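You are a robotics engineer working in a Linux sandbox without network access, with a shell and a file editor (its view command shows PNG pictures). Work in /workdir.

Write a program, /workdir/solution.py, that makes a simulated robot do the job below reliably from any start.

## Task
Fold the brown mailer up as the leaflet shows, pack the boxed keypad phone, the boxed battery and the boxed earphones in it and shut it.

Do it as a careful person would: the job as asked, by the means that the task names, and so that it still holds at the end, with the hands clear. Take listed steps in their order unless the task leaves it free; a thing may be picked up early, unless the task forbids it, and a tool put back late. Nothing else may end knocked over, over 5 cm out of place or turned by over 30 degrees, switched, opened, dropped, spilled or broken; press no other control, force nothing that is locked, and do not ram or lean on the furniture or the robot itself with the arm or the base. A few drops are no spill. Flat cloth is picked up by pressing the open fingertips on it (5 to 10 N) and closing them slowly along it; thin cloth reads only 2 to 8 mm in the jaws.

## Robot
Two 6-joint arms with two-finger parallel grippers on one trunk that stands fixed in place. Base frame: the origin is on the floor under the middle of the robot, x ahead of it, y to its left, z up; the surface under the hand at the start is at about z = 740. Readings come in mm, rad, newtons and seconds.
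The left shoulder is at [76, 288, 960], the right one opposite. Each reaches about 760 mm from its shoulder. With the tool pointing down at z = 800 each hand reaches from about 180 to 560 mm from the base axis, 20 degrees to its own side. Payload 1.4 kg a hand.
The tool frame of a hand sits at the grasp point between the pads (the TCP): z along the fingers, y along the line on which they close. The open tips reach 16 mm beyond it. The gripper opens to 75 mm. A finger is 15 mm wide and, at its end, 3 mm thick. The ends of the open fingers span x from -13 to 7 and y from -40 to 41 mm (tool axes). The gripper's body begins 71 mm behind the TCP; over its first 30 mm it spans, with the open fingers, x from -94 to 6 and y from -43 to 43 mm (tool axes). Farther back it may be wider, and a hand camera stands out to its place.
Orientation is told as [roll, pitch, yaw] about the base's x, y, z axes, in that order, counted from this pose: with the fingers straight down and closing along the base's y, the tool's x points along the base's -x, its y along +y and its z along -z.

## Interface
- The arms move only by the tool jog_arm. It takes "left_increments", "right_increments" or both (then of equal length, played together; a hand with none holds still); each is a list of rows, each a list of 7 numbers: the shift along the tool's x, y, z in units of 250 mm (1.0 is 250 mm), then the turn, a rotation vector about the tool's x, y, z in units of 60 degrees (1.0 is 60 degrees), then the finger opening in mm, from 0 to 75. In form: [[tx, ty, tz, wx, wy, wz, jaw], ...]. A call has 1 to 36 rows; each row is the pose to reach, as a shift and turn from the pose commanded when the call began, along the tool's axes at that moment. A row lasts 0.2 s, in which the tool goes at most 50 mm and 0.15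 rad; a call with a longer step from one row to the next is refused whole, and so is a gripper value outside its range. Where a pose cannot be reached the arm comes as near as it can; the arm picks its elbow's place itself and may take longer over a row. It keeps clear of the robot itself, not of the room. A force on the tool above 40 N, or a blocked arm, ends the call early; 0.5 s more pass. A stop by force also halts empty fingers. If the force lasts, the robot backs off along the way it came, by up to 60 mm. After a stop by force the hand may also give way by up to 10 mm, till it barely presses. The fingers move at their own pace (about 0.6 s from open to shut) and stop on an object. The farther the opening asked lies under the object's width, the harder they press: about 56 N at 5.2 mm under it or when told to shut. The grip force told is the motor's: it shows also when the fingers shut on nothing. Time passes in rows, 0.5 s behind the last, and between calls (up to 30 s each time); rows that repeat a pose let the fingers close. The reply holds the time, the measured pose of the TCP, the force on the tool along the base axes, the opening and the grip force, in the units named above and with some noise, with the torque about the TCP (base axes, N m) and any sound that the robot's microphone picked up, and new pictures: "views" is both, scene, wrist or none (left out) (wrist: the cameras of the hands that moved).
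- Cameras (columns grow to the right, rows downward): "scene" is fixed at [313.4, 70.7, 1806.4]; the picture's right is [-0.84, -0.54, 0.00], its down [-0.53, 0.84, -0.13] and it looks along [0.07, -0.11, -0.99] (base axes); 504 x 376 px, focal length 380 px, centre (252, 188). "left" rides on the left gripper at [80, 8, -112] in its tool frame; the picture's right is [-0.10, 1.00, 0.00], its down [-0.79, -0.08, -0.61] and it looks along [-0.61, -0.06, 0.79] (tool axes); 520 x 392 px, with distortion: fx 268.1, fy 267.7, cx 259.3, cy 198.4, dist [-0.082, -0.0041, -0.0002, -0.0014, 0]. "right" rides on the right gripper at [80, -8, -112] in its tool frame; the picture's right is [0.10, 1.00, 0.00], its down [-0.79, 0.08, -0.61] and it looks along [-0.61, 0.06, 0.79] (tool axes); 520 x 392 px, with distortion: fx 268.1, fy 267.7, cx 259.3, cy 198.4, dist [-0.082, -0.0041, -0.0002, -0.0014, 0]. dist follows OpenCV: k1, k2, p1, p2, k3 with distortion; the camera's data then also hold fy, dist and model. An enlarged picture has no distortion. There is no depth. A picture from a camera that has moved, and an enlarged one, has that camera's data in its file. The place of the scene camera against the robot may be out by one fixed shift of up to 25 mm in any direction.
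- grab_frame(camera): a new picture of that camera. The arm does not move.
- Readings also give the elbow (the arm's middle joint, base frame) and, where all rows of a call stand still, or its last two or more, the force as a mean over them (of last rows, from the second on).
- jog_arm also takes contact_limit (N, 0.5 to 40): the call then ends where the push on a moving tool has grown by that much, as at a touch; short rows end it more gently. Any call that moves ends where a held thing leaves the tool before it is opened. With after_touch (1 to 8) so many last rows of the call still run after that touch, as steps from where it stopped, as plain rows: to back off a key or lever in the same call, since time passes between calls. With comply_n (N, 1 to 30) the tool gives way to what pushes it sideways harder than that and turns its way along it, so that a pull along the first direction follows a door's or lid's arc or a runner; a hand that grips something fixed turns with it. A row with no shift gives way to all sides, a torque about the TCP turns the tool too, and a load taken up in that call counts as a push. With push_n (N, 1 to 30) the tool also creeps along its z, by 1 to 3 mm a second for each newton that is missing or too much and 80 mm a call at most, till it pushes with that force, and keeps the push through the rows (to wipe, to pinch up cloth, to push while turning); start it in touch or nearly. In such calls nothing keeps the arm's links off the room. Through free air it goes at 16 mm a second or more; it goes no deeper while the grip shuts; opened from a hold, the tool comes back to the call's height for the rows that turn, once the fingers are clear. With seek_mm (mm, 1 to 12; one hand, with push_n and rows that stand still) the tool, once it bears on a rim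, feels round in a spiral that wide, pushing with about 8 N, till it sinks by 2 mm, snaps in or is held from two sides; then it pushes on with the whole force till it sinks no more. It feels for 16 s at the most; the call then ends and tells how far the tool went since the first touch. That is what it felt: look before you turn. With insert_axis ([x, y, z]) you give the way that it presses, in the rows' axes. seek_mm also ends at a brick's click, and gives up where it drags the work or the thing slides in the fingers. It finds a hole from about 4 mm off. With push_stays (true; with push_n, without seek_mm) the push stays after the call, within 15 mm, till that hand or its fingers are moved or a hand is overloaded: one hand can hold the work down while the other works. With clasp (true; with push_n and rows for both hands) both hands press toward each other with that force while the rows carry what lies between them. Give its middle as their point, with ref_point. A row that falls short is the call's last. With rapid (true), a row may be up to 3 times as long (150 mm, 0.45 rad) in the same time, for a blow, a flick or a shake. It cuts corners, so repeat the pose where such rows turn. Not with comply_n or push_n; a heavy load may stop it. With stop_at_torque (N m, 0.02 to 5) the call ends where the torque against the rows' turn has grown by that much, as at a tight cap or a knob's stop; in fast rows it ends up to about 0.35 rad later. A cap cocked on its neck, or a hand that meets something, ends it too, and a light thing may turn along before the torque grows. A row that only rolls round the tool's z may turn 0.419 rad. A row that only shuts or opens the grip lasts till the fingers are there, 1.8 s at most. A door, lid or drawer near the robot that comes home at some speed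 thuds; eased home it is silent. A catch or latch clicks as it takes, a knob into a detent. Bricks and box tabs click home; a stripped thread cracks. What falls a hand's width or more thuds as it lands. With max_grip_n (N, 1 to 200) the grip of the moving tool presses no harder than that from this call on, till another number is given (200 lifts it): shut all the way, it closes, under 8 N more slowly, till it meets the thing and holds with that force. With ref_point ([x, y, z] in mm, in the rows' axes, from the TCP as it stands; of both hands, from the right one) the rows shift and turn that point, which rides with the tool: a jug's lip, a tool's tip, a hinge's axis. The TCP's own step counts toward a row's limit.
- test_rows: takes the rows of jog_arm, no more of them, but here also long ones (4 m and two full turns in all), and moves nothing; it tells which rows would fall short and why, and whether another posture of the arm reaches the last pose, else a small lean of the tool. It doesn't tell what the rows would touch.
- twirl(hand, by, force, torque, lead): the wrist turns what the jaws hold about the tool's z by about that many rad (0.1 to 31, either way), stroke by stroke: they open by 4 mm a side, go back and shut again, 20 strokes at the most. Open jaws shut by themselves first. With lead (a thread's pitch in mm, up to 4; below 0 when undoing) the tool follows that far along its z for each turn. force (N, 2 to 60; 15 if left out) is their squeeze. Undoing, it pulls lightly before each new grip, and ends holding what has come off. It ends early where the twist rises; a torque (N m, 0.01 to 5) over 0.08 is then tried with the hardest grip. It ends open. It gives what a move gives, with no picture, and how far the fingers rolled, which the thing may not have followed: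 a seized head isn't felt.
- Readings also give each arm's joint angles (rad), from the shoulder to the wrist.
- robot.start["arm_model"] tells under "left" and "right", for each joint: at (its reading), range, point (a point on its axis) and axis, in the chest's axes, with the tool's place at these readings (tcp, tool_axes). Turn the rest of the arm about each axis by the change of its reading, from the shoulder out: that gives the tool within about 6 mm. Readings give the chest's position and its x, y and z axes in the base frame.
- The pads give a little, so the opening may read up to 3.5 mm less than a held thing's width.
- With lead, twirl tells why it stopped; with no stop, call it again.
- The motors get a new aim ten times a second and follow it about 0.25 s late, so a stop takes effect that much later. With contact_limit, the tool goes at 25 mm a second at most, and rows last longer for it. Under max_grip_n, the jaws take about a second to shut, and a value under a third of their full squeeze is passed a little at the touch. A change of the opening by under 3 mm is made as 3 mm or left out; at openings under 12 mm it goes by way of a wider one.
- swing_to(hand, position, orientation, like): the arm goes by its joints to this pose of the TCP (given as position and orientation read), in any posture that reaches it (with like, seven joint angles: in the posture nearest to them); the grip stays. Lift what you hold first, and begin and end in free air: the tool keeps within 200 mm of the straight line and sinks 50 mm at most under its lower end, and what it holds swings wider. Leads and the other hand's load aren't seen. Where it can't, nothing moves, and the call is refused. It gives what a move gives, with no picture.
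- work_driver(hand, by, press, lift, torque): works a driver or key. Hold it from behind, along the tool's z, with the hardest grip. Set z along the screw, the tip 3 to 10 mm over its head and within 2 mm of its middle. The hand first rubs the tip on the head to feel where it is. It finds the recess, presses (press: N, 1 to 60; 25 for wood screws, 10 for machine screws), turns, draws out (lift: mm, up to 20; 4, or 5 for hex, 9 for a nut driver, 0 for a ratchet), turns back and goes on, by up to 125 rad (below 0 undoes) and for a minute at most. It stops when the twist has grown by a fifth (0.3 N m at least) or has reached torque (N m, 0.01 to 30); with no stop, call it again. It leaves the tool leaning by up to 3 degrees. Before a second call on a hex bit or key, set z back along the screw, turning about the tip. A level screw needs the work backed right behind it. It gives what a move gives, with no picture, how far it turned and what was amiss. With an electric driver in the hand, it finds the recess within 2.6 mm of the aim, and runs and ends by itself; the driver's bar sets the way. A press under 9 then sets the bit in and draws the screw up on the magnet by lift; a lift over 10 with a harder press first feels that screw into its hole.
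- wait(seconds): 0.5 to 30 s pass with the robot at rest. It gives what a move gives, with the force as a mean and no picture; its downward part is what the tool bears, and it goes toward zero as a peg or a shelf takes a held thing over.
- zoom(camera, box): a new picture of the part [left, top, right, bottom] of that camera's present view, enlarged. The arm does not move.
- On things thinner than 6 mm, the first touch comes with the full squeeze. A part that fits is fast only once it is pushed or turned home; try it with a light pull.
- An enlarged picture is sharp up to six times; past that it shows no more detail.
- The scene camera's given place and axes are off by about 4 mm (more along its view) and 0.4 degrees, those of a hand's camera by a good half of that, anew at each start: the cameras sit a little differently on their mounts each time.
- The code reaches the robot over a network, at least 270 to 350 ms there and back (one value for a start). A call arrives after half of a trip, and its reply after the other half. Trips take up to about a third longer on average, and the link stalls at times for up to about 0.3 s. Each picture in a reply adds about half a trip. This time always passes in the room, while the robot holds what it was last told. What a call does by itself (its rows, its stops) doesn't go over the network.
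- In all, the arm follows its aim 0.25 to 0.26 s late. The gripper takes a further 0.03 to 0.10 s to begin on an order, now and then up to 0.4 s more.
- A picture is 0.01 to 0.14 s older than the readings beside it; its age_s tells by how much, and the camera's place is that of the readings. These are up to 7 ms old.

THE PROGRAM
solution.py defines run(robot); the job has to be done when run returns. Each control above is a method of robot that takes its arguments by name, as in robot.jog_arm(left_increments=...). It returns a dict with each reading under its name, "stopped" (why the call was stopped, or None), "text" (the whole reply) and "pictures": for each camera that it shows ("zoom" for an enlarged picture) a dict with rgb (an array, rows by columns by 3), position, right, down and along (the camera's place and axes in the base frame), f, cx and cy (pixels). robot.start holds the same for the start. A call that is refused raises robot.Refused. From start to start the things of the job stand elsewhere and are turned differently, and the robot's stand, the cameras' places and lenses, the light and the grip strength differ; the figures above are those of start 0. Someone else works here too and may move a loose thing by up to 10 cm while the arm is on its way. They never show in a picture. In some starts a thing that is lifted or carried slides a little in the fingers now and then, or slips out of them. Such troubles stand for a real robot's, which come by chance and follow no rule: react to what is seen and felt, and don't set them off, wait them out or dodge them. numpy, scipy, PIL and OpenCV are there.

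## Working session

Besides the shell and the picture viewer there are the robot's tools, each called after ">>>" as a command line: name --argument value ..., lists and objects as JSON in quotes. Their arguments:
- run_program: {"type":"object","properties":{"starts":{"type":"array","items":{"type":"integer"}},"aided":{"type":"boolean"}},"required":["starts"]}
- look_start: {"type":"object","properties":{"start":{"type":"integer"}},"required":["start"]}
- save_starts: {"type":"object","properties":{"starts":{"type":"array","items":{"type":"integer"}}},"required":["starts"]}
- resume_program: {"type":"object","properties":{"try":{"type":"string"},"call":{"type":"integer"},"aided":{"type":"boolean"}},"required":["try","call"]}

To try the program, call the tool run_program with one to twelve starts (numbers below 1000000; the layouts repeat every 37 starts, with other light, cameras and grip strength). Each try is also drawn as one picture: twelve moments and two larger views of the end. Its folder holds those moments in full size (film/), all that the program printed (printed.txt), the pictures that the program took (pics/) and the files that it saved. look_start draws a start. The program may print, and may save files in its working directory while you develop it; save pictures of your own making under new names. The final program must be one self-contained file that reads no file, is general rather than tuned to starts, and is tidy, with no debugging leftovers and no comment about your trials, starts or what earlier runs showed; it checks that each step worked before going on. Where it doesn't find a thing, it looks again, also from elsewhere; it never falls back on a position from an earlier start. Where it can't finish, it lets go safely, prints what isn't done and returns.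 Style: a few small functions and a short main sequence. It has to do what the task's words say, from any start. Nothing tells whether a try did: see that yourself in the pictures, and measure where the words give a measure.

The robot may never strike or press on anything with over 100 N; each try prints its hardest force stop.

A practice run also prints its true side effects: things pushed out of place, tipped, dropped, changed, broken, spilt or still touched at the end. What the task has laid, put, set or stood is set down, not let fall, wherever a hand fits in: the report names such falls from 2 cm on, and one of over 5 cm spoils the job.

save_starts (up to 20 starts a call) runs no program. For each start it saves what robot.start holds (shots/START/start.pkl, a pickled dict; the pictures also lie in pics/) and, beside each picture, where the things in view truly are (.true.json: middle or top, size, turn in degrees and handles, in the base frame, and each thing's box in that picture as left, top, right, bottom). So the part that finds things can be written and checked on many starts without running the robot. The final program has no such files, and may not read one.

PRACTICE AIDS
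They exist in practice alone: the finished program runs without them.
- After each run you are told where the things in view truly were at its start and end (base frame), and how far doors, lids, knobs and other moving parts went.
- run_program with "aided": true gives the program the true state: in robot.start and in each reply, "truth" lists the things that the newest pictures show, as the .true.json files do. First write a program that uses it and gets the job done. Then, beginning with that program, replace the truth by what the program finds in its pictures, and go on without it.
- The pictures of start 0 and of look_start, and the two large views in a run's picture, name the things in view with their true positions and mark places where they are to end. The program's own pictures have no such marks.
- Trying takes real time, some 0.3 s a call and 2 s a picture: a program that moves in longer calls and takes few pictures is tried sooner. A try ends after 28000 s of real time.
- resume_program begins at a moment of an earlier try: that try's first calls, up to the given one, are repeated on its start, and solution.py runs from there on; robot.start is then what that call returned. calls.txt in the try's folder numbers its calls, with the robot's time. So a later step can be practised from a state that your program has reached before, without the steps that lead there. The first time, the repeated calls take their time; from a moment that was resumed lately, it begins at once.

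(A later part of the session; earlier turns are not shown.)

>>> run_program --starts '[37,46,49,39,42,45,56,71,57,68,38,54]' --aided true

```text
start 37: the program ran to its end; ended at 1442 s after 751 calls; force stops 2, the hardest at 40 N; side effects: none; picture: runs/064_start37/film.png
truly, at the start (base frame, mm): brown mailer middle [556.0, -79.0, 741.0], turned 58.0 degrees; boxed keypad phone middle [357.0, 338.0, 749.0], turned -62.0 degrees; brown mailer inside top [552.0, -76.0, 743.0], turned 58.0 degrees; boxed battery middle [449.0, -376.0, 748.0], turned 73.0 degrees; boxed earphones middle [305.0, -235.0, 748.0], turned 156.0 degrees; brown mailer tuck flap middle [332.0, 63.0, 741.0], turned to -0.0 degrees (shut 90.0, open 0.0); brown mailer left back ear middle [415.0, -133.0, 741.0], turned to 0.0 degrees (shut 90.0, open 0.0); brown mailer left inner wall middle [449.0, -247.0, 741.0], turned to 0.0 degrees (shut 90.0, open 0.0); brown mailer left lid wing middle [344.0, -75.0, 741.0], turned to 0.0 degrees (shut 90.0, open 0.0); brown mailer left wall top middle [467.0, -218.0, 741.0], turned to 0.0 degrees (shut 90.0, open 0.0); brown mailer lid middle [404.0, 18.0, 741.0], turned to -0.0 degrees (shut 90.0, open 0.0); brown mailer left outer wall middle [486.0, -188.0, 741.0], turned to -0.0 degrees (shut 90.0, open 0.0); brown mailer right lid wing middle [463.0, 111.0, 741.0], turned to 0.0 degrees (shut 90.0, open 0.0); brown mailer back wall middle [479.0, -30.0, 741.0], turned to -0.0 degrees (shut 90.0, open 0.0); brown mailer left front ear middle [566.0, -229.0, 741.0], turned to -0.0 degrees (shut 90.0, open 0.0); brown mailer right back ear middle [545.0, 72.0, 741.0], turned to 0.0 degrees (shut 90.0, open 0.0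)
truly, at the end (base frame, mm): brown mailer middle [412.0, -9.0, 741.0], turned -89.0 degrees; brown mailer inside top [416.0, -9.0, 743.0], turned -89.0 degrees; boxed battery middle [449.0, -376.0, 748.0], turned 73.0 degrees; boxed earphones middle [341.0, -348.0, 748.0], turned 180.0 degrees; brown mailer right inner wall middle [414.0, -208.0, 742.0], turned to 0.0 degrees (shut 90.0, open 0.0); brown mailer right wall top middle [414.0, -173.0, 742.0], turned to 0.2 degrees (shut 90.0, open 0.0); brown mailer left wall top middle [411.0, 130.0, 794.0], turned to 22.6 degrees (shut 90.0, open 0.0); brown mailer right front ear middle [380.0, -108.0, 771.0], turned to 81.2 degrees (shut 90.0, open 0.0); brown mailer left inner wall middle [411.0, 102.0, 808.0], turned to 84.7 degrees (shut 90.0, open 0.0); brown mailer right outer wall middle [413.0, -139.0, 742.0], turned to 0.3 degrees (shut 90.0, open 0.0); brown mailer left outer wall middle [411.0, 110.0, 766.0], turned to 51.1 degrees (shut 90.0, open 0.0); brown mailer left front ear middle [378.0, 87.0, 771.0], turned to 87.2 degrees (shut 90.0, open 0.0); brown mailer right lid wing middle [484.0, -118.0, 862.0], turned to 0.1 degrees (shut 90.0, open 0.0); brown mailer left lid wing middle [478.0, 102.0, 862.0], turned to 9.9 degrees (shut 90.0, open 0.0); brown mailer right back ear middle [449.0, -107.0, 774.0], turned to 81.7 degrees (shut 90.0, open 0.0); brown mailer left back ear middle [447.0, 90.0, 774.0], turned to 82.8 degrees (shut 90.0, open 0.0)
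truly, parts that move: brown mailer tuck flap turns from 90 (shut) to 0 (open) degrees: -0 at the start, -0 to 0.2 on the way, 0.1 at the end; brown mailer left back ear turns from 90 (shut) to 0 (open) degrees: 0 at the start, -30.8 to 153.6 on the way, 82.8 at the end; brown mailer left inner wall turns from 90 (shut) to 0 (open) degrees: 0 at the start, 0 to 148 on the way, 84.7 at the end; brown mailer left lid wing turns from 90 (shut) to 0 (open) degrees: 0 at the start, 0 to 22 on the way, 9.9 at the end; brown mailer left wall top turns from 90 (shut) to 0 (open) degrees: 0 at the start, -4.8 to 96.6 on the way, 22.6 at the end; brown mailer lid turns from 90 (shut) to 0 (open) degrees: -0 at the start, -1.4 to 9.8 on the way, -1.1 at the end; brown mailer left outer wall turns from 90 (shut) to 0 (open) degrees: -0 at the start, -7.6 to 90.5 on the way, 51.1 at the end; brown mailer right lid wing turns from 90 (shut) to 0 (open) degrees: 0 at the start, 0 to 0.2 on the way, 0.1 at the end
Trouble: an arm met something unforeseen
Trouble: an arm met something unforeseen
FAILED folding the left wall 751

start 46: the program ran to its end; ended at 1318 s after 695 calls; force stops 0; side effects: none; picture: runs/064_start46/film.png
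truly, at the start (base frame, mm): brown mailer middle [388.0, 102.0, 741.0], turned 124.0 degrees; boxed keypad phone middle [486.0, 363.0, 749.0], turned 77.0 degrees; brown mailer inside top [385.0, 100.0, 743.0], turned 124.0 degrees; boxed battery middle [366.0, -229.0, 748.0], turned 166.0 degrees; boxed earphones middle [512.0, -364.0, 748.0], turned 63.0 degrees; brown mailer right outer wall middle [314.0, 210.0, 741.0], turned to -0.0 degrees (shut 90.0, open 0.0); brown mailer right front ear middle [393.0, 253.0, 741.0], turned to -0.0 degrees (shut 90.0, open 0.0); brown mailer right wall top middle [295.0, 238.0, 741.0], turned to 0.0 degrees (shut 90.0, open 0.0); brown mailer front wall middle [462.0, 153.0, 741.0], turned to 0.0 degrees (shut 90.0, open 0.0); brown mailer right back ear middle [246.0, 152.0, 741.0], turned to 0.0 degrees (shut 90.0, open 0.0); brown mailer right inner wall middle [275.0, 267.0, 741.0], turned to 0.0 degrees (shut 90.0, open 0.0); brown mailer back wall middle [313.0, 51.0, 741.0], turned to -0.0 degrees (shut 90.0, open 0.0); brown mailer left lid wing middle [302.0, -90.0, 741.0], turned to 0.0 degrees (shut 90.0, open 0.0); brown mailer lid middle [240.0, 1.0, 741.0], turned to -0.0 degrees (shut 90.0, open 0.0); brown mailer tuck flap middle [170.0, -47.0, 741.0], turned to -0.0 degrees (shut 90.0, open 0.0); brown mailer left back ear middle [383.0, -48.0, 741.0], turned to 0.0 degrees (shut 90.0, open 0.0)
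truly, at the end (base frame, mm): brown mailer middle [411.0, -5.0, 741.0], turned -87.0 degrees; boxed keypad phone middle [479.0, 375.0, 749.0], turned 0.0 degrees; brown mailer inside top [415.0, -5.0, 743.0], turned -87.0 degrees; boxed battery middle [395.0, -338.0, 748.0], turned 180.0 degrees; boxed earphones middle [512.0, -364.0, 748.0], turned 63.0 degrees; brown mailer right inner wall middle [421.0, -204.0, 742.0], turned to -0.0 degrees (shut 90.0, open 0.0); brown mailer left wall top middle [403.0, 133.0, 794.0], turned to 24.1 degrees (shut 90.0, open 0.0); brown mailer left inner wall middle [405.0, 105.0, 810.0], turned to 79.7 degrees (shut 90.0, open 0.0); brown mailer right wall top middle [419.0, -170.0, 742.0], turned to 0.1 degrees (shut 90.0, open 0.0); brown mailer right front ear middle [383.0, -106.0, 772.0], turned to 81.2 degrees (shut 90.0, open 0.0); brown mailer left outer wall middle [404.0, 113.0, 766.0], turned to 51.6 degrees (shut 90.0, open 0.0); brown mailer left front ear middle [373.0, 88.0, 772.0], turned to 89.5 degrees (shut 90.0, open 0.0); brown mailer left lid wing middle [465.0, 108.0, 863.0], turned to 3.7 degrees (shut 90.0, open 0.0); brown mailer right outer wall middle [417.0, -135.0, 742.0], turned to 0.4 degrees (shut 90.0, open 0.0); brown mailer right lid wing middle [478.0, -112.0, 863.0], turned to 0.0 degrees (shut 90.0, open 0.0); brown mailer left back ear middle [439.0, 92.0, 773.0], turned to 89.4 degrees (shut 90.0, open 0.0)
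truly, parts that move: brown mailer right outer wall turns from 90 (shut) to 0 (open) degrees: -0 at the start, -0.1 to 1.8 on the way, 0.4 at the end; brown mailer right front ear turns from 90 (shut) to 0 (open) degrees: -0 at the start, -69.2 to 154.6 on the way, 81.2 at the end; brown mailer right wall top turns from 90 (shut) to 0 (open) degrees: 0 at the start, -0.1 to 0.7 on the way, 0.1 at the end; brown mailer front wall turns from 90 (shut) to 0 (open) degrees: 0 at the start, -0.1 to 158.4 on the way, 90.1 at the end; brown mailer right back ear turns from 90 (shut) to 0 (open) degrees: 0 at the start, -32.8 to 153.3 on the way, 80 at the end; brown mailer right inner wall turns from 90 (shut) to 0 (open) degrees: 0 at the start, 0 to 0.1 on the way, -0 at the end; brown mailer back wall turns from 90 (shut) to 0 (open) degrees: -0 at the start, -0 to 149.9 on the way, 88 at the end; brown mailer left lid wing turns from 90 (shut) to 0 (open) degrees: 0 at the start, 0 to 15.2 on the way, 3.7 at the end
Trouble: a finger is caught
Trouble: a finger is caught
Trouble: a finger is caught
FAILED folding the left wall 695

start 49: the program ran to its end; ended at 1263 s after 655 calls; force stops 0; side effects: none; picture: runs/064_start49/film.png
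truly, at the start (base frame, mm): brown mailer middle [401.0, 78.0, 741.0], turned -88.0 degrees; boxed keypad phone middle [391.0, 409.0, 749.0], turned 149.0 degrees; brown mailer inside top [405.0, 78.0, 743.0], turned -88.0 degrees; boxed battery middle [447.0, -202.0, 748.0], turned 6.0 degrees; boxed earphones middle [555.0, -300.0, 748.0], turned 20.0 degrees; brown mailer left front ear middle [308.0, 196.0, 741.0], turned to -0.0 degrees (shut 90.0, open 0.0); brown mailer right front ear middle [317.0, -46.0, 741.0], turned to -0.0 degrees (shut 90.0, open 0.0); brown mailer left outer wall middle [397.0, 208.0, 741.0], turned to -0.0 degrees (shut 90.0, open 0.0); brown mailer left wall top middle [396.0, 243.0, 741.0], turned to 0.0 degrees (shut 90.0, open 0.0); brown mailer right wall top middle [407.0, -87.0, 741.0], turned to 0.0 degrees (shut 90.0, open 0.0); brown mailer right inner wall middle [408.0, -121.0, 741.0], turned to 0.0 degrees (shut 90.0, open 0.0); brown mailer right outer wall middle [406.0, -52.0, 741.0], turned to -0.0 degrees (shut 90.0, open 0.0); brown mailer left inner wall middle [394.0, 277.0, 741.0], turned to 0.0 degrees (shut 90.0, open 0.0); brown mailer front wall middle [311.0, 75.0, 741.0], turned to 0.0 degrees (shut 90.0, open 0.0); brown mailer left back ear middle [486.0, 202.0, 741.0], turned to 0.0 degrees (shut 90.0, open 0.0); brown mailer back wall middle [492.0, 81.0, 741.0], turned to -0.0 degrees (shut 90.0, open 0.0)
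truly, at the end (base frame, mm): brown mailer middle [416.0, -10.0, 741.0], turned -90.0 degrees; boxed keypad phone middle [391.0, 409.0, 749.0], turned 149.0 degrees; brown mailer inside top [420.0, -10.0, 743.0], turned -90.0 degrees; boxed battery middle [436.0, -341.0, 748.0], turned -1.0 degrees; boxed earphones middle [558.0, -338.0, 748.0], turned 0.0 degrees; brown mailer right inner wall middle [415.0, -210.0, 742.0], turned to -0.0 degrees (shut 90.0, open 0.0); brown mailer left wall top middle [416.0, 128.0, 794.0], turned to 25.4 degrees (shut 90.0, open 0.0); brown mailer right wall top middle [415.0, -175.0, 742.0], turned to 0.2 degrees (shut 90.0, open 0.0); brown mailer left inner wall middle [416.0, 100.0, 809.0], turned to 81.0 degrees (shut 90.0, open 0.0); brown mailer right front ear middle [383.0, -109.0, 772.0], turned to 81.2 degrees (shut 90.0, open 0.0); brown mailer right outer wall middle [415.0, -140.0, 742.0], turned to 0.3 degrees (shut 90.0, open 0.0); brown mailer left outer wall middle [416.0, 108.0, 766.0], turned to 51.2 degrees (shut 90.0, open 0.0); brown mailer left front ear middle [383.0, 86.0, 772.0], turned to 87.0 degrees (shut 90.0, open 0.0); brown mailer right lid wing middle [490.0, -121.0, 862.0], turned to 0.0 degrees (shut 90.0, open 0.0); brown mailer left lid wing middle [490.0, 100.0, 862.0], turned to 1.0 degrees (shut 90.0, open 0.0); brown mailer right back ear middle [452.0, -110.0, 775.0], turned to 80.3 degrees (shut 90.0, open 0.0)
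truly, parts that move: brown mailer left front ear turns from 90 (shut) to 0 (open) degrees: -0 at the start, -70.8 to 154.6 on the way, 87 at the end; brown mailer right front ear turns from 90 (shut) to 0 (open) degrees: -0 at the start, -70.8 to 154 on the way, 81.2 at the end; brown mailer left outer wall turns from 90 (shut) to 0 (open) degrees: -0 at the start, -8.4 to 90.5 on the way, 51.2 at the end; brown mailer left wall top turns from 90 (shut) to 0 (open) degrees: 0 at the start, -9.4 to 78.8 on the way, 25.4 at the end; brown mailer right wall top turns from 90 (shut) to 0 (open) degrees: 0 at the start, -0.2 to 0.8 on the way, 0.2 at the end; brown mailer right inner wall turns from 90 (shut) to 0 (open) degrees: 0 at the start, 0 to 0.2 on the way, -0 at the end; brown mailer right outer wall turns from 90 (shut) to 0 (open) degrees: -0 at the start, -0.1 to 2 on the way, 0.3 at the end; brown mailer left inner wall turns from 90 (shut) to 0 (open) degrees: 0 at the start, 0 to 138.3 on the way, 81 at the end
Trouble: a finger is caught
FAILED folding the left wall 655

start 39: the program ran to its end; ended at 1491 s after 727 calls; force stops 4, the hardest at 40 N; side effects: none; picture: runs/064_start39/film.png
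truly, at the start (base frame, mm): brown mailer middle [453.0, 75.0, 741.0], turned 129.0 degrees; boxed keypad phone middle [358.0, 413.0, 749.0], turned -28.0 degrees; brown mailer inside top [450.0, 73.0, 743.0], turned 129.0 degrees; boxed battery middle [493.0, -331.0, 748.0], turned -169.0 degrees; boxed earphones middle [254.0, -331.0, 748.0], turned -172.0 degrees; brown mailer left lid wing middle [383.0, -124.0, 741.0], turned to 0.0 degrees (shut 90.0, open 0.0); brown mailer tuck flap middle [248.0, -92.0, 741.0], turned to -0.0 degrees (shut 90.0, open 0.0); brown mailer lid middle [314.0, -38.0, 741.0], turned to -0.0 degrees (shut 90.0, open 0.0); brown mailer left back ear middle [461.0, -75.0, 741.0], turned to 0.0 degrees (shut 90.0, open 0.0); brown mailer back wall middle [383.0, 18.0, 741.0], turned to -0.0 degrees (shut 90.0, open 0.0); brown mailer left outer wall middle [535.0, -26.0, 741.0], turned to -0.0 degrees (shut 90.0, open 0.0); brown mailer left wall top middle [557.0, -53.0, 741.0], turned to 0.0 degrees (shut 90.0, open 0.0); brown mailer right inner wall middle [328.0, 230.0, 741.0], turned to 0.0 degrees (shut 90.0, open 0.0); brown mailer left inner wall middle [579.0, -79.0, 741.0], turned to 0.0 degrees (shut 90.0, open 0.0); brown mailer right lid wing middle [244.0, 47.0, 741.0], turned to 0.0 degrees (shut 90.0, open 0.0); brown mailer right wall top middle [350.0, 203.0, 741.0], turned to 0.0 degrees (shut 90.0, open 0.0)
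truly, at the end (base frame, mm): brown mailer middle [401.0, -7.0, 742.0], turned -90.0 degrees; boxed keypad phone middle [358.0, 413.0, 749.0], turned -28.0 degrees; brown mailer inside top [405.0, -7.0, 743.0], turned -90.0 degrees; boxed battery middle [493.0, -331.0, 748.0], turned -169.0 degrees; boxed earphones middle [254.0, -331.0, 748.0], turned -172.0 degrees; brown mailer right inner wall middle [400.0, -206.0, 742.0], turned to 0.1 degrees (shut 90.0, open 0.0); brown mailer left inner wall middle [402.0, 192.0, 742.0], turned to 0.0 degrees (shut 90.0, open 0.0); brown mailer right front ear middle [311.0, -128.0, 742.0], turned to 0.3 degrees (shut 90.0, open 0.0); brown mailer right wall top middle [400.0, -172.0, 742.0], turned to -0.1 degrees (shut 90.0, open 0.0); brown mailer left wall top middle [402.0, 158.0, 742.0], turned to -0.1 degrees (shut 90.0, open 0.0); brown mailer left front ear middle [313.0, 114.0, 742.0], turned to 0.0 degrees (shut 90.0, open 0.0); brown mailer right outer wall middle [400.0, -137.0, 742.0], turned to 0.0 degrees (shut 90.0, open 0.0); brown mailer left outer wall middle [402.0, 123.0, 742.0], turned to 0.0 degrees (shut 90.0, open 0.0); brown mailer right back ear middle [490.0, -129.0, 742.0], turned to 0.1 degrees (shut 90.0, open 0.0); brown mailer left back ear middle [491.0, 102.0, 763.0], turned to 55.7 degrees (shut 90.0, open 0.0); brown mailer front wall middle [311.0, -7.0, 742.0], turned to 0.0 degrees (shut 90.0, open 0.0)
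truly, parts that move: brown mailer left lid wing turns from 90 (shut) to 0 (open) degrees: 0 at the start, 0 to 0.6 on the way, 0.1 at the end; brown mailer tuck flap turns from 90 (shut) to 0 (open) degrees: -0 at the start, -0 to 0.2 on the way, 0.2 at the end; brown mailer lid turns from 90 (shut) to 0 (open) degrees: -0 at the start, -0.7 to 0.1 on the way, 0 at the end; brown mailer left back ear turns from 90 (shut) to 0 (open) degrees: 0 at the start, 0 to 100.8 on the way, 55.7 at the end; brown mailer back wall turns from 90 (shut) to 0 (open) degrees: -0 at the start, -0 to 14.3 on the way, -0 at the end; brown mailer left outer wall turns from 90 (shut) to 0 (open) degrees: -0 at the start, -0.1 to 0.2 on the way, 0 at the end; brown mailer left wall top turns from 90 (shut) to 0 (open) degrees: 0 at the start, -0.1 to 0 on the way, -0.1 at the end; brown mailer right inner wall turns from 90 (shut) to 0 (open) degrees: 0 at the start, 0 to 0.2 on the way, 0.1 at the end
Trouble: an arm met something unforeseen
Trouble: an arm met something unforeseen
Trouble: an arm met something unforeseen
Trouble: an arm met something unforeseen
Trouble: the mailer is not where it was
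Trouble: an ear does not come off the table
FAILED raising the back wall 727

start 42: the program ran to its end; ended at 1185 s after 580 calls; force stops 0; side effects: none; picture: runs/064_start42/film.png
truly, at the start (base frame, mm): brown mailer middle [316.0, 28.0, 741.0], turned -67.0 degrees; boxed keypad phone middle [289.0, 370.0, 749.0], turned 124.0 degrees; brown mailer inside top [320.0, 29.0, 743.0], turned -67.0 degrees; boxed battery middle [356.0, -301.0, 748.0], turned -72.0 degrees; boxed earphones middle [270.0, -254.0, 748.0], turned 86.0 degrees; brown mailer right inner wall middle [393.0, -156.0, 741.0], turned to 0.0 degrees (shut 90.0, open 0.0); brown mailer right wall top middle [380.0, -124.0, 741.0], turned to 0.0 degrees (shut 90.0, open 0.0); brown mailer right front ear middle [281.0, -119.0, 741.0], turned to -0.0 degrees (shut 90.0, open 0.0); brown mailer right outer wall middle [367.0, -92.0, 741.0], turned to -0.0 degrees (shut 90.0, open 0.0); brown mailer left outer wall middle [266.0, 147.0, 741.0], turned to -0.0 degrees (shut 90.0, open 0.0); brown mailer left back ear middle [351.0, 174.0, 741.0], turned to 0.0 degrees (shut 90.0, open 0.0); brown mailer left wall top middle [252.0, 180.0, 741.0], turned to 0.0 degrees (shut 90.0, open 0.0); brown mailer left inner wall middle [239.0, 211.0, 741.0], turned to 0.0 degrees (shut 90.0, open 0.0); brown mailer left front ear middle [187.0, 105.0, 741.0], turned to -0.0 degrees (shut 90.0, open 0.0); brown mailer back wall middle [400.0, 63.0, 741.0], turned to -0.0 degrees (shut 90.0, open 0.0); brown mailer right back ear middle [445.0, -49.0, 741.0], turned to 0.0 degrees (shut 90.0, open 0.0)
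truly, at the end (base frame, mm): brown mailer middle [412.0, -95.0, 741.0], turned -83.0 degrees; boxed keypad phone middle [318.0, 377.0, 749.0], turned 179.0 degrees; brown mailer inside top [416.0, -94.0, 743.0], turned -83.0 degrees; boxed battery middle [355.0, -351.0, 748.0], turned 0.0 degrees; boxed earphones middle [454.0, -350.0, 748.0], turned 0.0 degrees; brown mailer right wall top middle [429.0, -230.0, 794.0], turned to 55.8 degrees (shut 90.0, open 0.0); brown mailer right inner wall middle [425.0, -199.0, 804.0], turned to 60.5 degrees (shut 90.0, open 0.0); brown mailer right front ear middle [391.0, -194.0, 771.0], turned to 87.2 degrees (shut 90.0, open 0.0); brown mailer right outer wall middle [426.0, -212.0, 766.0], turned to 51.4 degrees (shut 90.0, open 0.0); brown mailer right lid wing middle [482.0, -198.0, 863.0], turned to 1.2 degrees (shut 90.0, open 0.0); brown mailer right back ear middle [456.0, -186.0, 771.0], turned to 87.4 degrees (shut 90.0, open 0.0); brown mailer front wall middle [354.0, -102.0, 773.0], turned to 90.4 degrees (shut 90.0, open 0.0); brown mailer tuck flap middle [469.0, -88.0, 947.0], turned to -0.5 degrees (shut 90.0, open 0.0); brown mailer lid middle [469.0, -88.0, 862.0], turned to -0.1 degrees (shut 90.0, open 0.0); brown mailer back wall middle [470.0, -88.0, 773.0], turned to 90.7 degrees (shut 90.0, open 0.0); brown mailer left lid wing middle [456.0, 22.0, 863.0], turned to 1.1 degrees (shut 90.0, open 0.0)
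truly, parts that move: brown mailer right inner wall turns from 90 (shut) to 0 (open) degrees: 0 at the start, 0 to 109.5 on the way, 60.5 at the end; brown mailer right wall top turns from 90 (shut) to 0 (open) degrees: 0 at the start, -0.2 to 99 on the way, 55.8 at the end; brown mailer right front ear turns from 90 (shut) to 0 (open) degrees: -0 at the start, -76.1 to 154 on the way, 87.2 at the end; brown mailer right outer wall turns from 90 (shut) to 0 (open) degrees: -0 at the start, -0.1 to 90.4 on the way, 51.4 at the end; brown mailer left outer wall turns from 90 (shut) to 0 (open) degrees: -0 at the start, -6.2 to 90.4 on the way, 89.6 at the end; brown mailer left back ear turns from 90 (shut) to 0 (open) degrees: 0 at the start, -25.3 to 153 on the way, 89.5 at the end; brown mailer left wall top turns from 90 (shut) to 0 (open) degrees: 0 at the start, -0.2 to 93.3 on the way, 81.7 at the end; brown mailer left inner wall turns from 90 (shut) to 0 (open) degrees: 0 at the start, 0 to 111 on the way, 97.5 at the end
Trouble: an arm met something unforeseen
FAILED folding the right wall 580

start 45: the program ran to its end; ended at 539 s after 240 calls; force stops 0; side effects: none; picture: runs/064_start45/film.png
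truly, at the start (base frame, mm): brown mailer middle [425.0, -10.0, 741.0], turned -65.0 degrees; boxed keypad phone middle [662.0, 327.0, 749.0], turned -50.0 degrees; brown mailer inside top [428.0, -8.0, 743.0], turned -65.0 degrees; boxed battery middle [402.0, -280.0, 748.0], turned -163.0 degrees; boxed earphones middle [564.0, -329.0, 748.0], turned -128.0 degrees; brown mailer left front ear middle [292.0, 61.0, 741.0], turned to -0.0 degrees (shut 90.0, open 0.0); brown mailer left outer wall middle [369.0, 108.0, 741.0], turned to -0.0 degrees (shut 90.0, open 0.0); brown mailer left wall top middle [354.0, 139.0, 741.0], turned to 0.0 degrees (shut 90.0, open 0.0); brown mailer front wall middle [343.0, -49.0, 741.0], turned to 0.0 degrees (shut 90.0, open 0.0); brown mailer left inner wall middle [339.0, 170.0, 741.0], turned to 0.0 degrees (shut 90.0, open 0.0); brown mailer right front ear middle [396.0, -158.0, 741.0], turned to -0.0 degrees (shut 90.0, open 0.0); brown mailer left back ear middle [453.0, 138.0, 741.0], turned to 0.0 degrees (shut 90.0, open 0.0); brown mailer right outer wall middle [480.0, -127.0, 741.0], turned to -0.0 degrees (shut 90.0, open 0.0); brown mailer back wall middle [507.0, 29.0, 741.0], turned to -0.0 degrees (shut 90.0, open 0.0); brown mailer right wall top middle [495.0, -159.0, 741.0], turned to 0.0 degrees (shut 90.0, open 0.0); brown mailer right inner wall middle [510.0, -190.0, 741.0], turned to 0.0 degrees (shut 90.0, open 0.0)
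truly, at the end (base frame, mm): brown mailer middle [439.0, -3.0, 741.0], turned -88.0 degrees; boxed keypad phone middle [568.0, 384.0, 749.0], turned -1.0 degrees; brown mailer inside top [443.0, -3.0, 743.0], turned -88.0 degrees; boxed battery middle [396.0, -335.0, 748.0], turned -162.0 degrees; boxed earphones middle [564.0, -329.0, 748.0], turned -128.0 degrees; brown mailer right front ear middle [361.0, -128.0, 759.0], turned to 1.1 degrees (shut 90.0, open 0.0); brown mailer left inner wall middle [431.0, 196.0, 742.0], turned to 0.1 degrees (shut 90.0, open 0.0); brown mailer left front ear middle [357.0, 112.0, 768.0], turned to 23.9 degrees (shut 90.0, open 0.0); brown mailer right inner wall middle [447.0, -202.0, 742.0], turned to 0.0 degrees (shut 90.0, open 0.0); brown mailer left wall top middle [433.0, 161.0, 742.0], turned to -0.1 degrees (shut 90.0, open 0.0); brown mailer right wall top middle [446.0, -168.0, 742.0], turned to -0.1 degrees (shut 90.0, open 0.0); brown mailer right outer wall middle [444.0, -133.0, 742.0], turned to 0.5 degrees (shut 90.0, open 0.0); brown mailer left outer wall middle [434.0, 126.0, 742.0], turned to 0.0 degrees (shut 90.0, open 0.0); brown mailer left lid wing middle [505.0, 110.0, 862.0], turned to 1.2 degrees (shut 90.0, open 0.0); brown mailer right lid wing middle [515.0, -111.0, 862.0], turned to 0.0 degrees (shut 90.0, open 0.0); brown mailer left back ear middle [504.0, 119.0, 771.0], turned to -16.2 degrees (shut 90.0, open 0.0)
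truly, parts that move: brown mailer left front ear turns from 90 (shut) to 0 (open) degrees: -0 at the start, -0 to 44.7 on the way, 23.9 at the end; brown mailer left outer wall turns from 90 (shut) to 0 (open) degrees: -0 at the start, -5.9 to 0.1 on the way, 0 at the end; brown mailer left wall top turns from 90 (shut) to 0 (open) degrees: 0 at the start, -0.1 to 4.1 on the way, -0.1 at the end; brown mailer front wall turns from 90 (shut) to 0 (open) degrees: 0 at the start, 0 to 69.9 on the way, 35.6 at the end; brown mailer left inner wall turns from 90 (shut) to 0 (open) degrees: 0 at the start, 0 to 1.1 on the way, 0.1 at the end; brown mailer right front ear turns from 90 (shut) to 0 (open) degrees: -0 at the start, -0 to 1.5 on the way, 1.1 at the end; brown mailer left back ear turns from 90 (shut) to 0 (open) degrees: 0 at the start, -35.6 to 33.4 on the way, -16.2 at the end; brown mailer right outer wall turns from 90 (shut) to 0 (open) degrees: -0 at the start, -0.1 to 1.5 on the way, 0.5 at the end
Trouble: an arm met something unforeseen
Trouble: an arm met something unforeseen
Trouble: an arm met something unforeseen
Trouble: an arm met something unforeseen
Trouble: an arm met something unforeseen
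Trouble: an arm met something unforeseen
Trouble: an arm met something unforeseen
FAILED raising the front wall 240

start 56: the program ran to its end; ended at 596 s after 252 calls; force stops 0; side effects: none; picture: runs/064_start56/film.png
truly, at the start (base frame, mm): brown mailer middle [501.0, 51.0, 741.0], turned -153.0 degrees; boxed keypad phone middle [518.0, 394.0, 749.0], turned 165.0 degrees; brown mailer inside top [503.0, 48.0, 743.0], turned -153.0 degrees; boxed battery middle [544.0, -319.0, 748.0], turned 125.0 degrees; boxed earphones middle [699.0, -279.0, 748.0], turned -90.0 degrees; brown mailer right front ear middle [352.0, 76.0, 741.0], turned to -0.0 degrees (shut 90.0, open 0.0); brown mailer front wall middle [460.0, 132.0, 741.0], turned to 0.0 degrees (shut 90.0, open 0.0); brown mailer right outer wall middle [385.0, -8.0, 741.0], turned to -0.0 degrees (shut 90.0, open 0.0); brown mailer right wall top middle [354.0, -24.0, 741.0], turned to -0.0 degrees (shut 90.0, open 0.0); brown mailer right inner wall middle [323.0, -39.0, 741.0], turned to -0.0 degrees (shut 90.0, open 0.0); brown mailer left front ear middle [568.0, 186.0, 741.0], turned to -0.0 degrees (shut 90.0, open 0.0); brown mailer right back ear middle [433.0, -83.0, 741.0], turned to 0.0 degrees (shut 90.0, open 0.0); brown mailer left outer wall middle [617.0, 110.0, 741.0], turned to -0.0 degrees (shut 90.0, open 0.0); brown mailer back wall middle [542.0, -30.0, 741.0], turned to -0.0 degrees (shut 90.0, open 0.0); brown mailer left wall top middle [648.0, 126.0, 741.0], turned to 0.0 degrees (shut 90.0, open 0.0); brown mailer left inner wall middle [678.0, 142.0, 741.0], turned to 0.0 degrees (shut 90.0, open 0.0)
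truly, at the end (base frame, mm): brown mailer middle [436.0, -13.0, 741.0], turned -88.0 degrees; boxed keypad phone middle [518.0, 394.0, 749.0], turned 165.0 degrees; brown mailer inside top [440.0, -13.0, 743.0], turned -88.0 degrees; boxed battery middle [545.0, -337.0, 748.0], turned -180.0 degrees; boxed earphones middle [699.0, -279.0, 748.0], turned -90.0 degrees; brown mailer left inner wall middle [430.0, 186.0, 742.0], turned to 0.1 degrees (shut 90.0, open 0.0); brown mailer right front ear middle [351.0, -137.0, 742.0], turned to 0.0 degrees (shut 90.0, open 0.0); brown mailer right inner wall middle [443.0, -212.0, 742.0], turned to 0.1 degrees (shut 90.0, open 0.0); brown mailer left front ear middle [343.0, 100.0, 758.0], turned to 38.5 degrees (shut 90.0, open 0.0); brown mailer right wall top middle [442.0, -177.0, 742.0], turned to -0.1 degrees (shut 90.0, open 0.0); brown mailer left wall top middle [431.0, 152.0, 742.0], turned to -0.1 degrees (shut 90.0, open 0.0); brown mailer right outer wall middle [441.0, -143.0, 742.0], turned to 0.0 degrees (shut 90.0, open 0.0); brown mailer left outer wall middle [432.0, 117.0, 742.0], turned to 0.0 degrees (shut 90.0, open 0.0); brown mailer left lid wing middle [508.0, 100.0, 861.0], turned to 1.2 degrees (shut 90.0, open 0.0); brown mailer right lid wing middle [516.0, -120.0, 861.0], turned to 0.1 degrees (shut 90.0, open 0.0); brown mailer left back ear middle [502.0, 110.0, 770.0], turned to -14.1 degrees (shut 90.0, open 0.0)
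truly, parts that move: brown mailer right front ear turns from 90 (shut) to 0 (open) degrees: -0 at the start, -0 to -0 on the way, 0 at the end; brown mailer front wall turns from 90 (shut) to 0 (open) degrees: 0 at the start, 0 to 0.1 on the way, 0 at the end; brown mailer right outer wall turns from 90 (shut) to 0 (open) degrees: -0 at the start, -0.1 to 1.4 on the way, 0 at the end; brown mailer right wall top turns from 90 (shut) to 0 (open) degrees: -0 at the start, -0.1 to 0.8 on the way, -0.1 at the end; brown mailer right inner wall turns from 90 (shut) to 0 (open) degrees: -0 at the start, -0 to 0.1 on the way, 0.1 at the end; brown mailer left front ear turns from 90 (shut) to 0 (open) degrees: -0 at the start, -0 to 71.8 on the way, 38.5 at the end; brown mailer right back ear turns from 90 (shut) to 0 (open) degrees: 0 at the start, -32.6 to 0 on the way, -14.1 at the end; brown mailer left outer wall turns from 90 (shut) to 0 (open) degrees: -0 at the start, -5.7 to -0 on the way, 0 at the end
Trouble: an arm met something unforeseen
Trouble: an ear does not come off the table
Trouble: an arm met something unforeseen
Trouble: an arm met something unforeseen
Trouble: an arm met something unforeseen
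Trouble: an arm met something unforeseen
Trouble: an arm met something unforeseen
FAILED raising the front wall 252

start 71: the program ran to its end; ended at 1283 s after 638 calls; force stops 0; side effects: none; picture: runs/064_start71/film.png
truly, at the start (base frame, mm): brown mailer middle [245.0, 31.0, 741.0], turned -106.0 degrees; boxed keypad phone middle [283.0, 423.0, 749.0], turned -159.0 degrees; brown mailer inside top [249.0, 30.0, 743.0], turned -106.0 degrees; boxed battery middle [212.0, -262.0, 748.0], turned -58.0 degrees; boxed earphones middle [372.0, -238.0, 748.0], turned -70.0 degrees; brown mailer right back ear middle [298.0, -110.0, 741.0], turned to 0.0 degrees (shut 90.0, open 0.0); brown mailer left outer wall middle [281.0, 156.0, 741.0], turned to -0.0 degrees (shut 90.0, open 0.0); brown mailer left back ear middle [365.0, 123.0, 741.0], turned to 0.0 degrees (shut 90.0, open 0.0); brown mailer left wall top middle [291.0, 190.0, 741.0], turned to 0.0 degrees (shut 90.0, open 0.0); brown mailer right lid wing middle [388.0, -124.0, 741.0], turned to 0.0 degrees (shut 90.0, open 0.0); brown mailer left inner wall middle [300.0, 223.0, 741.0], turned to 0.0 degrees (shut 90.0, open 0.0); brown mailer right outer wall middle [210.0, -94.0, 741.0], turned to -0.0 degrees (shut 90.0, open 0.0); brown mailer back wall middle [333.0, 7.0, 741.0], turned to -0.0 degrees (shut 90.0, open 0.0); brown mailer right wall top middle [200.0, -127.0, 741.0], turned to 0.0 degrees (shut 90.0, open 0.0); brown mailer left front ear middle [193.0, 172.0, 741.0], turned to -0.0 degrees (shut 90.0, open 0.0); brown mailer lid middle [418.0, -18.0, 741.0], turned to -0.0 degrees (shut 90.0, open 0.0)
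truly, at the end (base frame, mm): brown mailer middle [422.0, -13.0, 741.0], turned -92.0 degrees; boxed keypad phone middle [432.0, -11.0, 752.0], turned 88.0 degrees; brown mailer inside top [426.0, -13.0, 743.0], turned -92.0 degrees; boxed battery middle [421.0, 19.0, 770.0], turned -2.0 degrees; boxed earphones middle [419.0, -48.0, 770.0], turned 178.0 degrees; brown mailer left wall top middle [425.0, 82.0, 805.0], turned to 82.5 degrees (shut 90.0, open 0.0); brown mailer right wall top middle [418.0, -108.0, 805.0], turned to 86.6 degrees (shut 90.0, open 0.0); brown mailer left outer wall middle [425.0, 86.0, 773.0], turned to 89.6 degrees (shut 90.0, open 0.0); brown mailer left front ear middle [392.0, 83.0, 772.0], turned to 89.5 degrees (shut 90.0, open 0.0); brown mailer left lid wing middle [425.0, 74.0, 779.0], turned to 89.1 degrees (shut 90.0, open 0.0); brown mailer left inner wall middle [425.0, 78.0, 774.0], turned to 96.7 degrees (shut 90.0, open 0.0); brown mailer right outer wall middle [418.0, -111.0, 773.0], turned to 89.6 degrees (shut 90.0, open 0.0); brown mailer right lid wing middle [419.0, -100.0, 779.0], turned to 89.1 degrees (shut 90.0, open 0.0); brown mailer right inner wall middle [419.0, -104.0, 774.0], turned to 92.8 degrees (shut 90.0, open 0.0); brown mailer left back ear middle [457.0, 81.0, 771.0], turned to 89.5 degrees (shut 90.0, open 0.0); brown mailer right front ear middle [385.0, -107.0, 772.0], turned to 89.5 degrees (shut 90.0, open 0.0)
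truly, parts that move: brown mailer right back ear turns from 90 (shut) to 0 (open) degrees: 0 at the start, -32.2 to 154.1 on the way, 89.5 at the end; brown mailer left outer wall turns from 90 (shut) to 0 (open) degrees: -0 at the start, -6.2 to 90.4 on the way, 89.6 at the end; brown mailer left back ear turns from 90 (shut) to 0 (open) degrees: 0 at the start, -32.3 to 154.7 on the way, 89.5 at the end; brown mailer left wall top turns from 90 (shut) to 0 (open) degrees: 0 at the start, -0.1 to 98 on the way, 82.5 at the end; brown mailer right lid wing turns from 90 (shut) to 0 (open) degrees: 0 at the start, -0.1 to 165.4 on the way, 89.1 at the end; brown mailer left inner wall turns from 90 (shut) to 0 (open) degrees: 0 at the start, 0 to 110.3 on the way, 96.7 at the end; brown mailer right outer wall turns from 90 (shut) to 0 (open) degrees: -0 at the start, -0.1 to 90.4 on the way, 89.6 at the end; brown mailer back wall turns from 90 (shut) to 0 (open) degrees: -0 at the start, -0 to 149.7 on the way, 91.2 at the end
DONE

start 57: the program ran to its end; ended at 1249 s after 675 calls; force stops 0; side effects: none; picture: runs/064_start57/film.png
truly, at the start (base frame, mm): brown mailer middle [477.0, -56.0, 741.0], turned 9.0 degrees; boxed keypad phone middle [294.0, 328.0, 749.0], turned 110.0 degrees; brown mailer inside top [477.0, -52.0, 743.0], turned 9.0 degrees; boxed battery middle [263.0, -208.0, 748.0], turned -117.0 degrees; boxed earphones middle [384.0, -326.0, 748.0], turned -24.0 degrees; brown mailer left front ear middle [372.0, -163.0, 741.0], turned to -0.0 degrees (shut 90.0, open 0.0); brown mailer left back ear middle [343.0, 13.0, 741.0], turned to 0.0 degrees (shut 90.0, open 0.0); brown mailer left lid wing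 middle [339.0, 104.0, 741.0], turned to 0.0 degrees (shut 90.0, open 0.0); brown mailer left wall top middle [315.0, -82.0, 741.0], turned to 0.0 degrees (shut 90.0, open 0.0); brown mailer left inner wall middle [281.0, -88.0, 741.0], turned to 0.0 degrees (shut 90.0, open 0.0); brown mailer left outer wall middle [349.0, -77.0, 741.0], turned to -0.0 degrees (shut 90.0, open 0.0); brown mailer front wall middle [492.0, -145.0, 741.0], turned to 0.0 degrees (shut 90.0, open 0.0); brown mailer lid middle [448.0, 121.0, 741.0], turned to -0.0 degrees (shut 90.0, open 0.0); brown mailer back wall middle [463.0, 34.0, 741.0], turned to -0.0 degrees (shut 90.0, open 0.0); brown mailer tuck flap middle [435.0, 205.0, 741.0], turned to -0.0 degrees (shut 90.0, open 0.0); brown mailer right front ear middle [611.0, -124.0, 741.0], turned to -0.0 degrees (shut 90.0, open 0.0)
truly, at the end (base frame, mm): brown mailer middle [413.0, -6.0, 741.0], turned -89.0 degrees; boxed keypad phone middle [320.0, 381.0, 749.0], turned 0.0 degrees; brown mailer inside top [417.0, -6.0, 743.0], turned -89.0 degrees; boxed battery middle [479.0, -349.0, 748.0], turned 180.0 degrees; boxed earphones middle [377.0, -349.0, 748.0], turned 0.0 degrees; brown mailer right inner wall middle [418.0, -205.0, 742.0], turned to -0.0 degrees (shut 90.0, open 0.0); brown mailer left wall top middle [409.0, 132.0, 794.0], turned to 25.4 degrees (shut 90.0, open 0.0); brown mailer right wall top middle [417.0, -171.0, 742.0], turned to 0.1 degrees (shut 90.0, open 0.0); brown mailer left inner wall middle [410.0, 106.0, 813.0], turned to 72.3 degrees (shut 90.0, open 0.0); brown mailer right front ear middle [382.0, -106.0, 772.0], turned to 80.3 degrees (shut 90.0, open 0.0); brown mailer right outer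 wall middle [416.0, -136.0, 742.0], turned to 0.4 degrees (shut 90.0, open 0.0); brown mailer left outer wall middle [410.0, 112.0, 766.0], turned to 51.5 degrees (shut 90.0, open 0.0); brown mailer left front ear middle [377.0, 90.0, 772.0], turned to 86.9 degrees (shut 90.0, open 0.0); brown mailer right lid wing middle [485.0, -114.0, 862.0], turned to 0.0 degrees (shut 90.0, open 0.0); brown mailer left lid wing middle [479.0, 106.0, 862.0], turned to 1.4 degrees (shut 90.0, open 0.0); brown mailer right back ear middle [451.0, -105.0, 774.0], turned to 78.1 degrees (shut 90.0, open 0.0)
truly, parts that move: brown mailer left front ear turns from 90 (shut) to 0 (open) degrees: -0 at the start, -72.7 to 154.9 on the way, 86.9 at the end; brown mailer left back ear turns from 90 (shut) to 0 (open) degrees: 0 at the start, -28.8 to 154 on the way, 83.9 at the end; brown mailer left lid wing turns from 90 (shut) to 0 (open) degrees: 0 at the start, 0 to 14.7 on the way, 1.4 at the end; brown mailer left wall top turns from 90 (shut) to 0 (open) degrees: 0 at the start, -1.2 to 92.4 on the way, 25.4 at the end; brown mailer left inner wall turns from 90 (shut) to 0 (open) degrees: 0 at the start, 0 to 120.8 on the way, 72.3 at the end; brown mailer left outer wall turns from 90 (shut) to 0 (open) degrees: -0 at the start, -7.2 to 90.4 on the way, 51.5 at the end; brown mailer front wall turns from 90 (shut) to 0 (open) degrees: 0 at the start, 0 to 159.5 on the way, 90 at the end; brown mailer lid turns from 90 (shut) to 0 (open) degrees: -0 at the start, -0.4 to 9.1 on the way, 1 at the end
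Trouble: a finger is caught
FAILED folding the left wall 675

start 68: the program ran to its end; ended at 1290 s after 658 calls; force stops 0; side effects: post mailer flap is still touched; post mailer right dust is still touched; post mailer left dust is still touched; picture: runs/064_start68/film.png
truly, at the start (base frame, mm): brown mailer middle [467.0, -4.0, 741.0], turned -126.0 degrees; boxed keypad phone middle [383.0, 388.0, 749.0], turned -63.0 degrees; brown mailer inside top [470.0, -6.0, 743.0], turned -126.0 degrees; boxed battery middle [541.0, -358.0, 748.0], turned -160.0 degrees; boxed earphones middle [636.0, -279.0, 748.0], turned -11.0 degrees; brown mailer right inner wall middle [350.0, -165.0, 741.0], turned to 0.0 degrees (shut 90.0, open 0.0); brown mailer right wall top middle [370.0, -137.0, 741.0], turned to 0.0 degrees (shut 90.0, open 0.0); brown mailer right outer wall middle [390.0, -109.0, 741.0], turned to -0.0 degrees (shut 90.0, open 0.0); brown mailer right front ear middle [323.0, -50.0, 741.0], turned to -0.0 degrees (shut 90.0, open 0.0); brown mailer front wall middle [394.0, 49.0, 741.0], turned to 0.0 degrees (shut 90.0, open 0.0); brown mailer right back ear middle [468.0, -154.0, 741.0], turned to 0.0 degrees (shut 90.0, open 0.0); brown mailer left front ear middle [466.0, 146.0, 741.0], turned to -0.0 degrees (shut 90.0, open 0.0); brown mailer right lid wing middle [548.0, -199.0, 741.0], turned to 0.0 degrees (shut 90.0, open 0.0); brown mailer back wall middle [540.0, -57.0, 741.0], turned to -0.0 degrees (shut 90.0, open 0.0); brown mailer left outer wall middle [543.0, 101.0, 741.0], turned to -0.0 degrees (shut 90.0, open 0.0); brown mailer left wall top middle [564.0, 129.0, 741.0], turned to 0.0 degrees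 (shut 90.0, open 0.0)
truly, at the end (base frame, mm): brown mailer middle [252.0, -20.0, 710.0], turned -90.0 degrees; boxed earphones middle [218.0, -57.0, 720.0], turned 0.0 degrees; brown mailer right lid wing middle [203.0, -109.0, 815.0], turned to 85.9 degrees (shut 90.0, open 0.0); brown mailer right wall top middle [214.0, -115.0, 761.0], turned to 83.7 degrees (shut 90.0, open 0.0); brown mailer right outer wall middle [233.0, -119.0, 735.0], turned to 89.6 degrees (shut 90.0, open 0.0); brown mailer lid middle [218.0, -20.0, 833.0], turned to 15.9 degrees (shut 90.0, open 0.0); brown mailer back wall middle [281.0, -20.0, 771.0], turned to 88.5 degrees (shut 90.0, open 0.0); brown mailer tuck flap middle [146.0, -20.0, 863.0], turned to 49.6 degrees (shut 90.0, open 0.0); brown mailer front wall middle [186.0, -20.0, 699.0], turned to 89.9 degrees (shut 90.0, open 0.0)
truly, parts that move: brown mailer right inner wall turns from 90 (shut) to 0 (open) degrees: 0 at the start, 0 to 99.4 on the way, 95.6 at the end; brown mailer right wall top turns from 90 (shut) to 0 (open) degrees: 0 at the start, -0.1 to 98.8 on the way, 83.7 at the end; brown mailer right outer wall turns from 90 (shut) to 0 (open) degrees: -0 at the start, -0.1 to 90.4 on the way, 89.6 at the end; brown mailer right front ear turns from 90 (shut) to 0 (open) degrees: -0 at the start, -61.6 to 155 on the way, 89.5 at the end; brown mailer front wall turns from 90 (shut) to 0 (open) degrees: 0 at the start, 0 to 156.1 on the way, 89.9 at the end; brown mailer right back ear turns from 90 (shut) to 0 (open) degrees: 0 at the start, -28.6 to 151.5 on the way, 89.5 at the end; brown mailer left front ear turns from 90 (shut) to 0 (open) degrees: -0 at the start, -61.6 to 152.5 on the way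, 89.5 at the end; brown mailer right lid wing turns from 90 (shut) to 0 (open) degrees: 0 at the start, 0 to 166.8 on the way, 85.9 at the end
  return _methods._mean(a, axis=axis, dtype=dtype,
  ret = ret.dtype.type(ret / rcount)
Trouble: the mailer is not where it was
Trouble: the mailer is not to be found
Trouble: the mailer is not to be found
Trouble: the mailer is not to be found
Trouble: the mailer is not to be found
Trouble: the mailer is not to be found
Trouble: the mailer is not to be found
Trouble: the mailer is not to be found
FAILED shutting the lid 658

start 38: the program ran to its end; ended at 1258 s after 665 calls; force stops 0; side effects: none; picture: runs/064_start38/film.png
truly, at the start (base frame, mm): brown mailer middle [418.0, 195.0, 741.0], turned -168.0 degrees; boxed keypad phone middle [494.0, 449.0, 749.0], turned -7.0 degrees; brown mailer inside top [419.0, 191.0, 743.0], turned -168.0 degrees; boxed battery middle [425.0, -171.0, 748.0], turned -40.0 degrees; boxed earphones middle [296.0, -182.0, 748.0], turned 12.0 degrees; brown mailer right front ear middle [282.0, 257.0, 741.0], turned to -0.0 degrees (shut 90.0, open 0.0); brown mailer front wall middle [400.0, 283.0, 741.0], turned to 0.0 degrees (shut 90.0, open 0.0); brown mailer right lid wing middle [347.0, -4.0, 741.0], turned to 0.0 degrees (shut 90.0, open 0.0); brown mailer right outer wall middle [291.0, 168.0, 741.0], turned to -0.0 degrees (shut 90.0, open 0.0); brown mailer right back ear middle [318.0, 83.0, 741.0], turned to 0.0 degrees (shut 90.0, open 0.0); brown mailer right wall top middle [257.0, 161.0, 741.0], turned to -0.0 degrees (shut 90.0, open 0.0); brown mailer right inner wall middle [224.0, 154.0, 741.0], turned to 0.0 degrees (shut 90.0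, open 0.0); brown mailer left front ear middle [519.0, 307.0, 741.0], turned to -0.0 degrees (shut 90.0, open 0.0); brown mailer lid middle [455.0, 19.0, 741.0], turned to -0.0 degrees (shut 90.0, open 0.0); brown mailer tuck flap middle [473.0, -64.0, 741.0], turned to -0.0 degrees (shut 90.0, open 0.0); brown mailer back wall middle [437.0, 106.0, 741.0], turned to -0.0 degrees (shut 90.0, open 0.0)
truly, at the end (base frame, mm): brown mailer middle [418.0, -6.0, 741.0], turned -89.0 degrees; boxed keypad phone middle [494.0, 449.0, 749.0], turned -7.0 degrees; brown mailer inside top [422.0, -6.0, 743.0], turned -89.0 degrees; boxed battery middle [424.0, -335.0, 748.0], turned 0.0 degrees; boxed earphones middle [307.0, -363.0, 748.0], turned 90.0 degrees; brown mailer right inner wall middle [422.0, -205.0, 742.0], turned to -0.0 degrees (shut 90.0, open 0.0); brown mailer left wall top middle [415.0, 132.0, 794.0], turned to 30.9 degrees (shut 90.0, open 0.0); brown mailer right wall top middle [422.0, -171.0, 742.0], turned to 0.2 degrees (shut 90.0, open 0.0); brown mailer left inner wall middle [416.0, 105.0, 812.0], turned to 69.9 degrees (shut 90.0, open 0.0); brown mailer right front ear middle [387.0, -106.0, 772.0], turned to 81.1 degrees (shut 90.0, open 0.0); brown mailer right outer wall middle [421.0, -136.0, 742.0], turned to 0.4 degrees (shut 90.0, open 0.0); brown mailer left outer wall middle [416.0, 112.0, 766.0], turned to 51.3 degrees (shut 90.0, open 0.0); brown mailer left front ear middle [383.0, 90.0, 772.0], turned to 86.8 degrees (shut 90.0, open 0.0); brown mailer right lid wing middle [487.0, -115.0, 862.0], turned to 0.0 degrees (shut 90.0, open 0.0); brown mailer left lid wing middle [482.0, 106.0, 862.0], turned to 1.3 degrees (shut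 90.0, open 0.0); brown mailer right back ear middle [456.0, -105.0, 774.0], turned to 79.0 degrees (shut 90.0, open 0.0)
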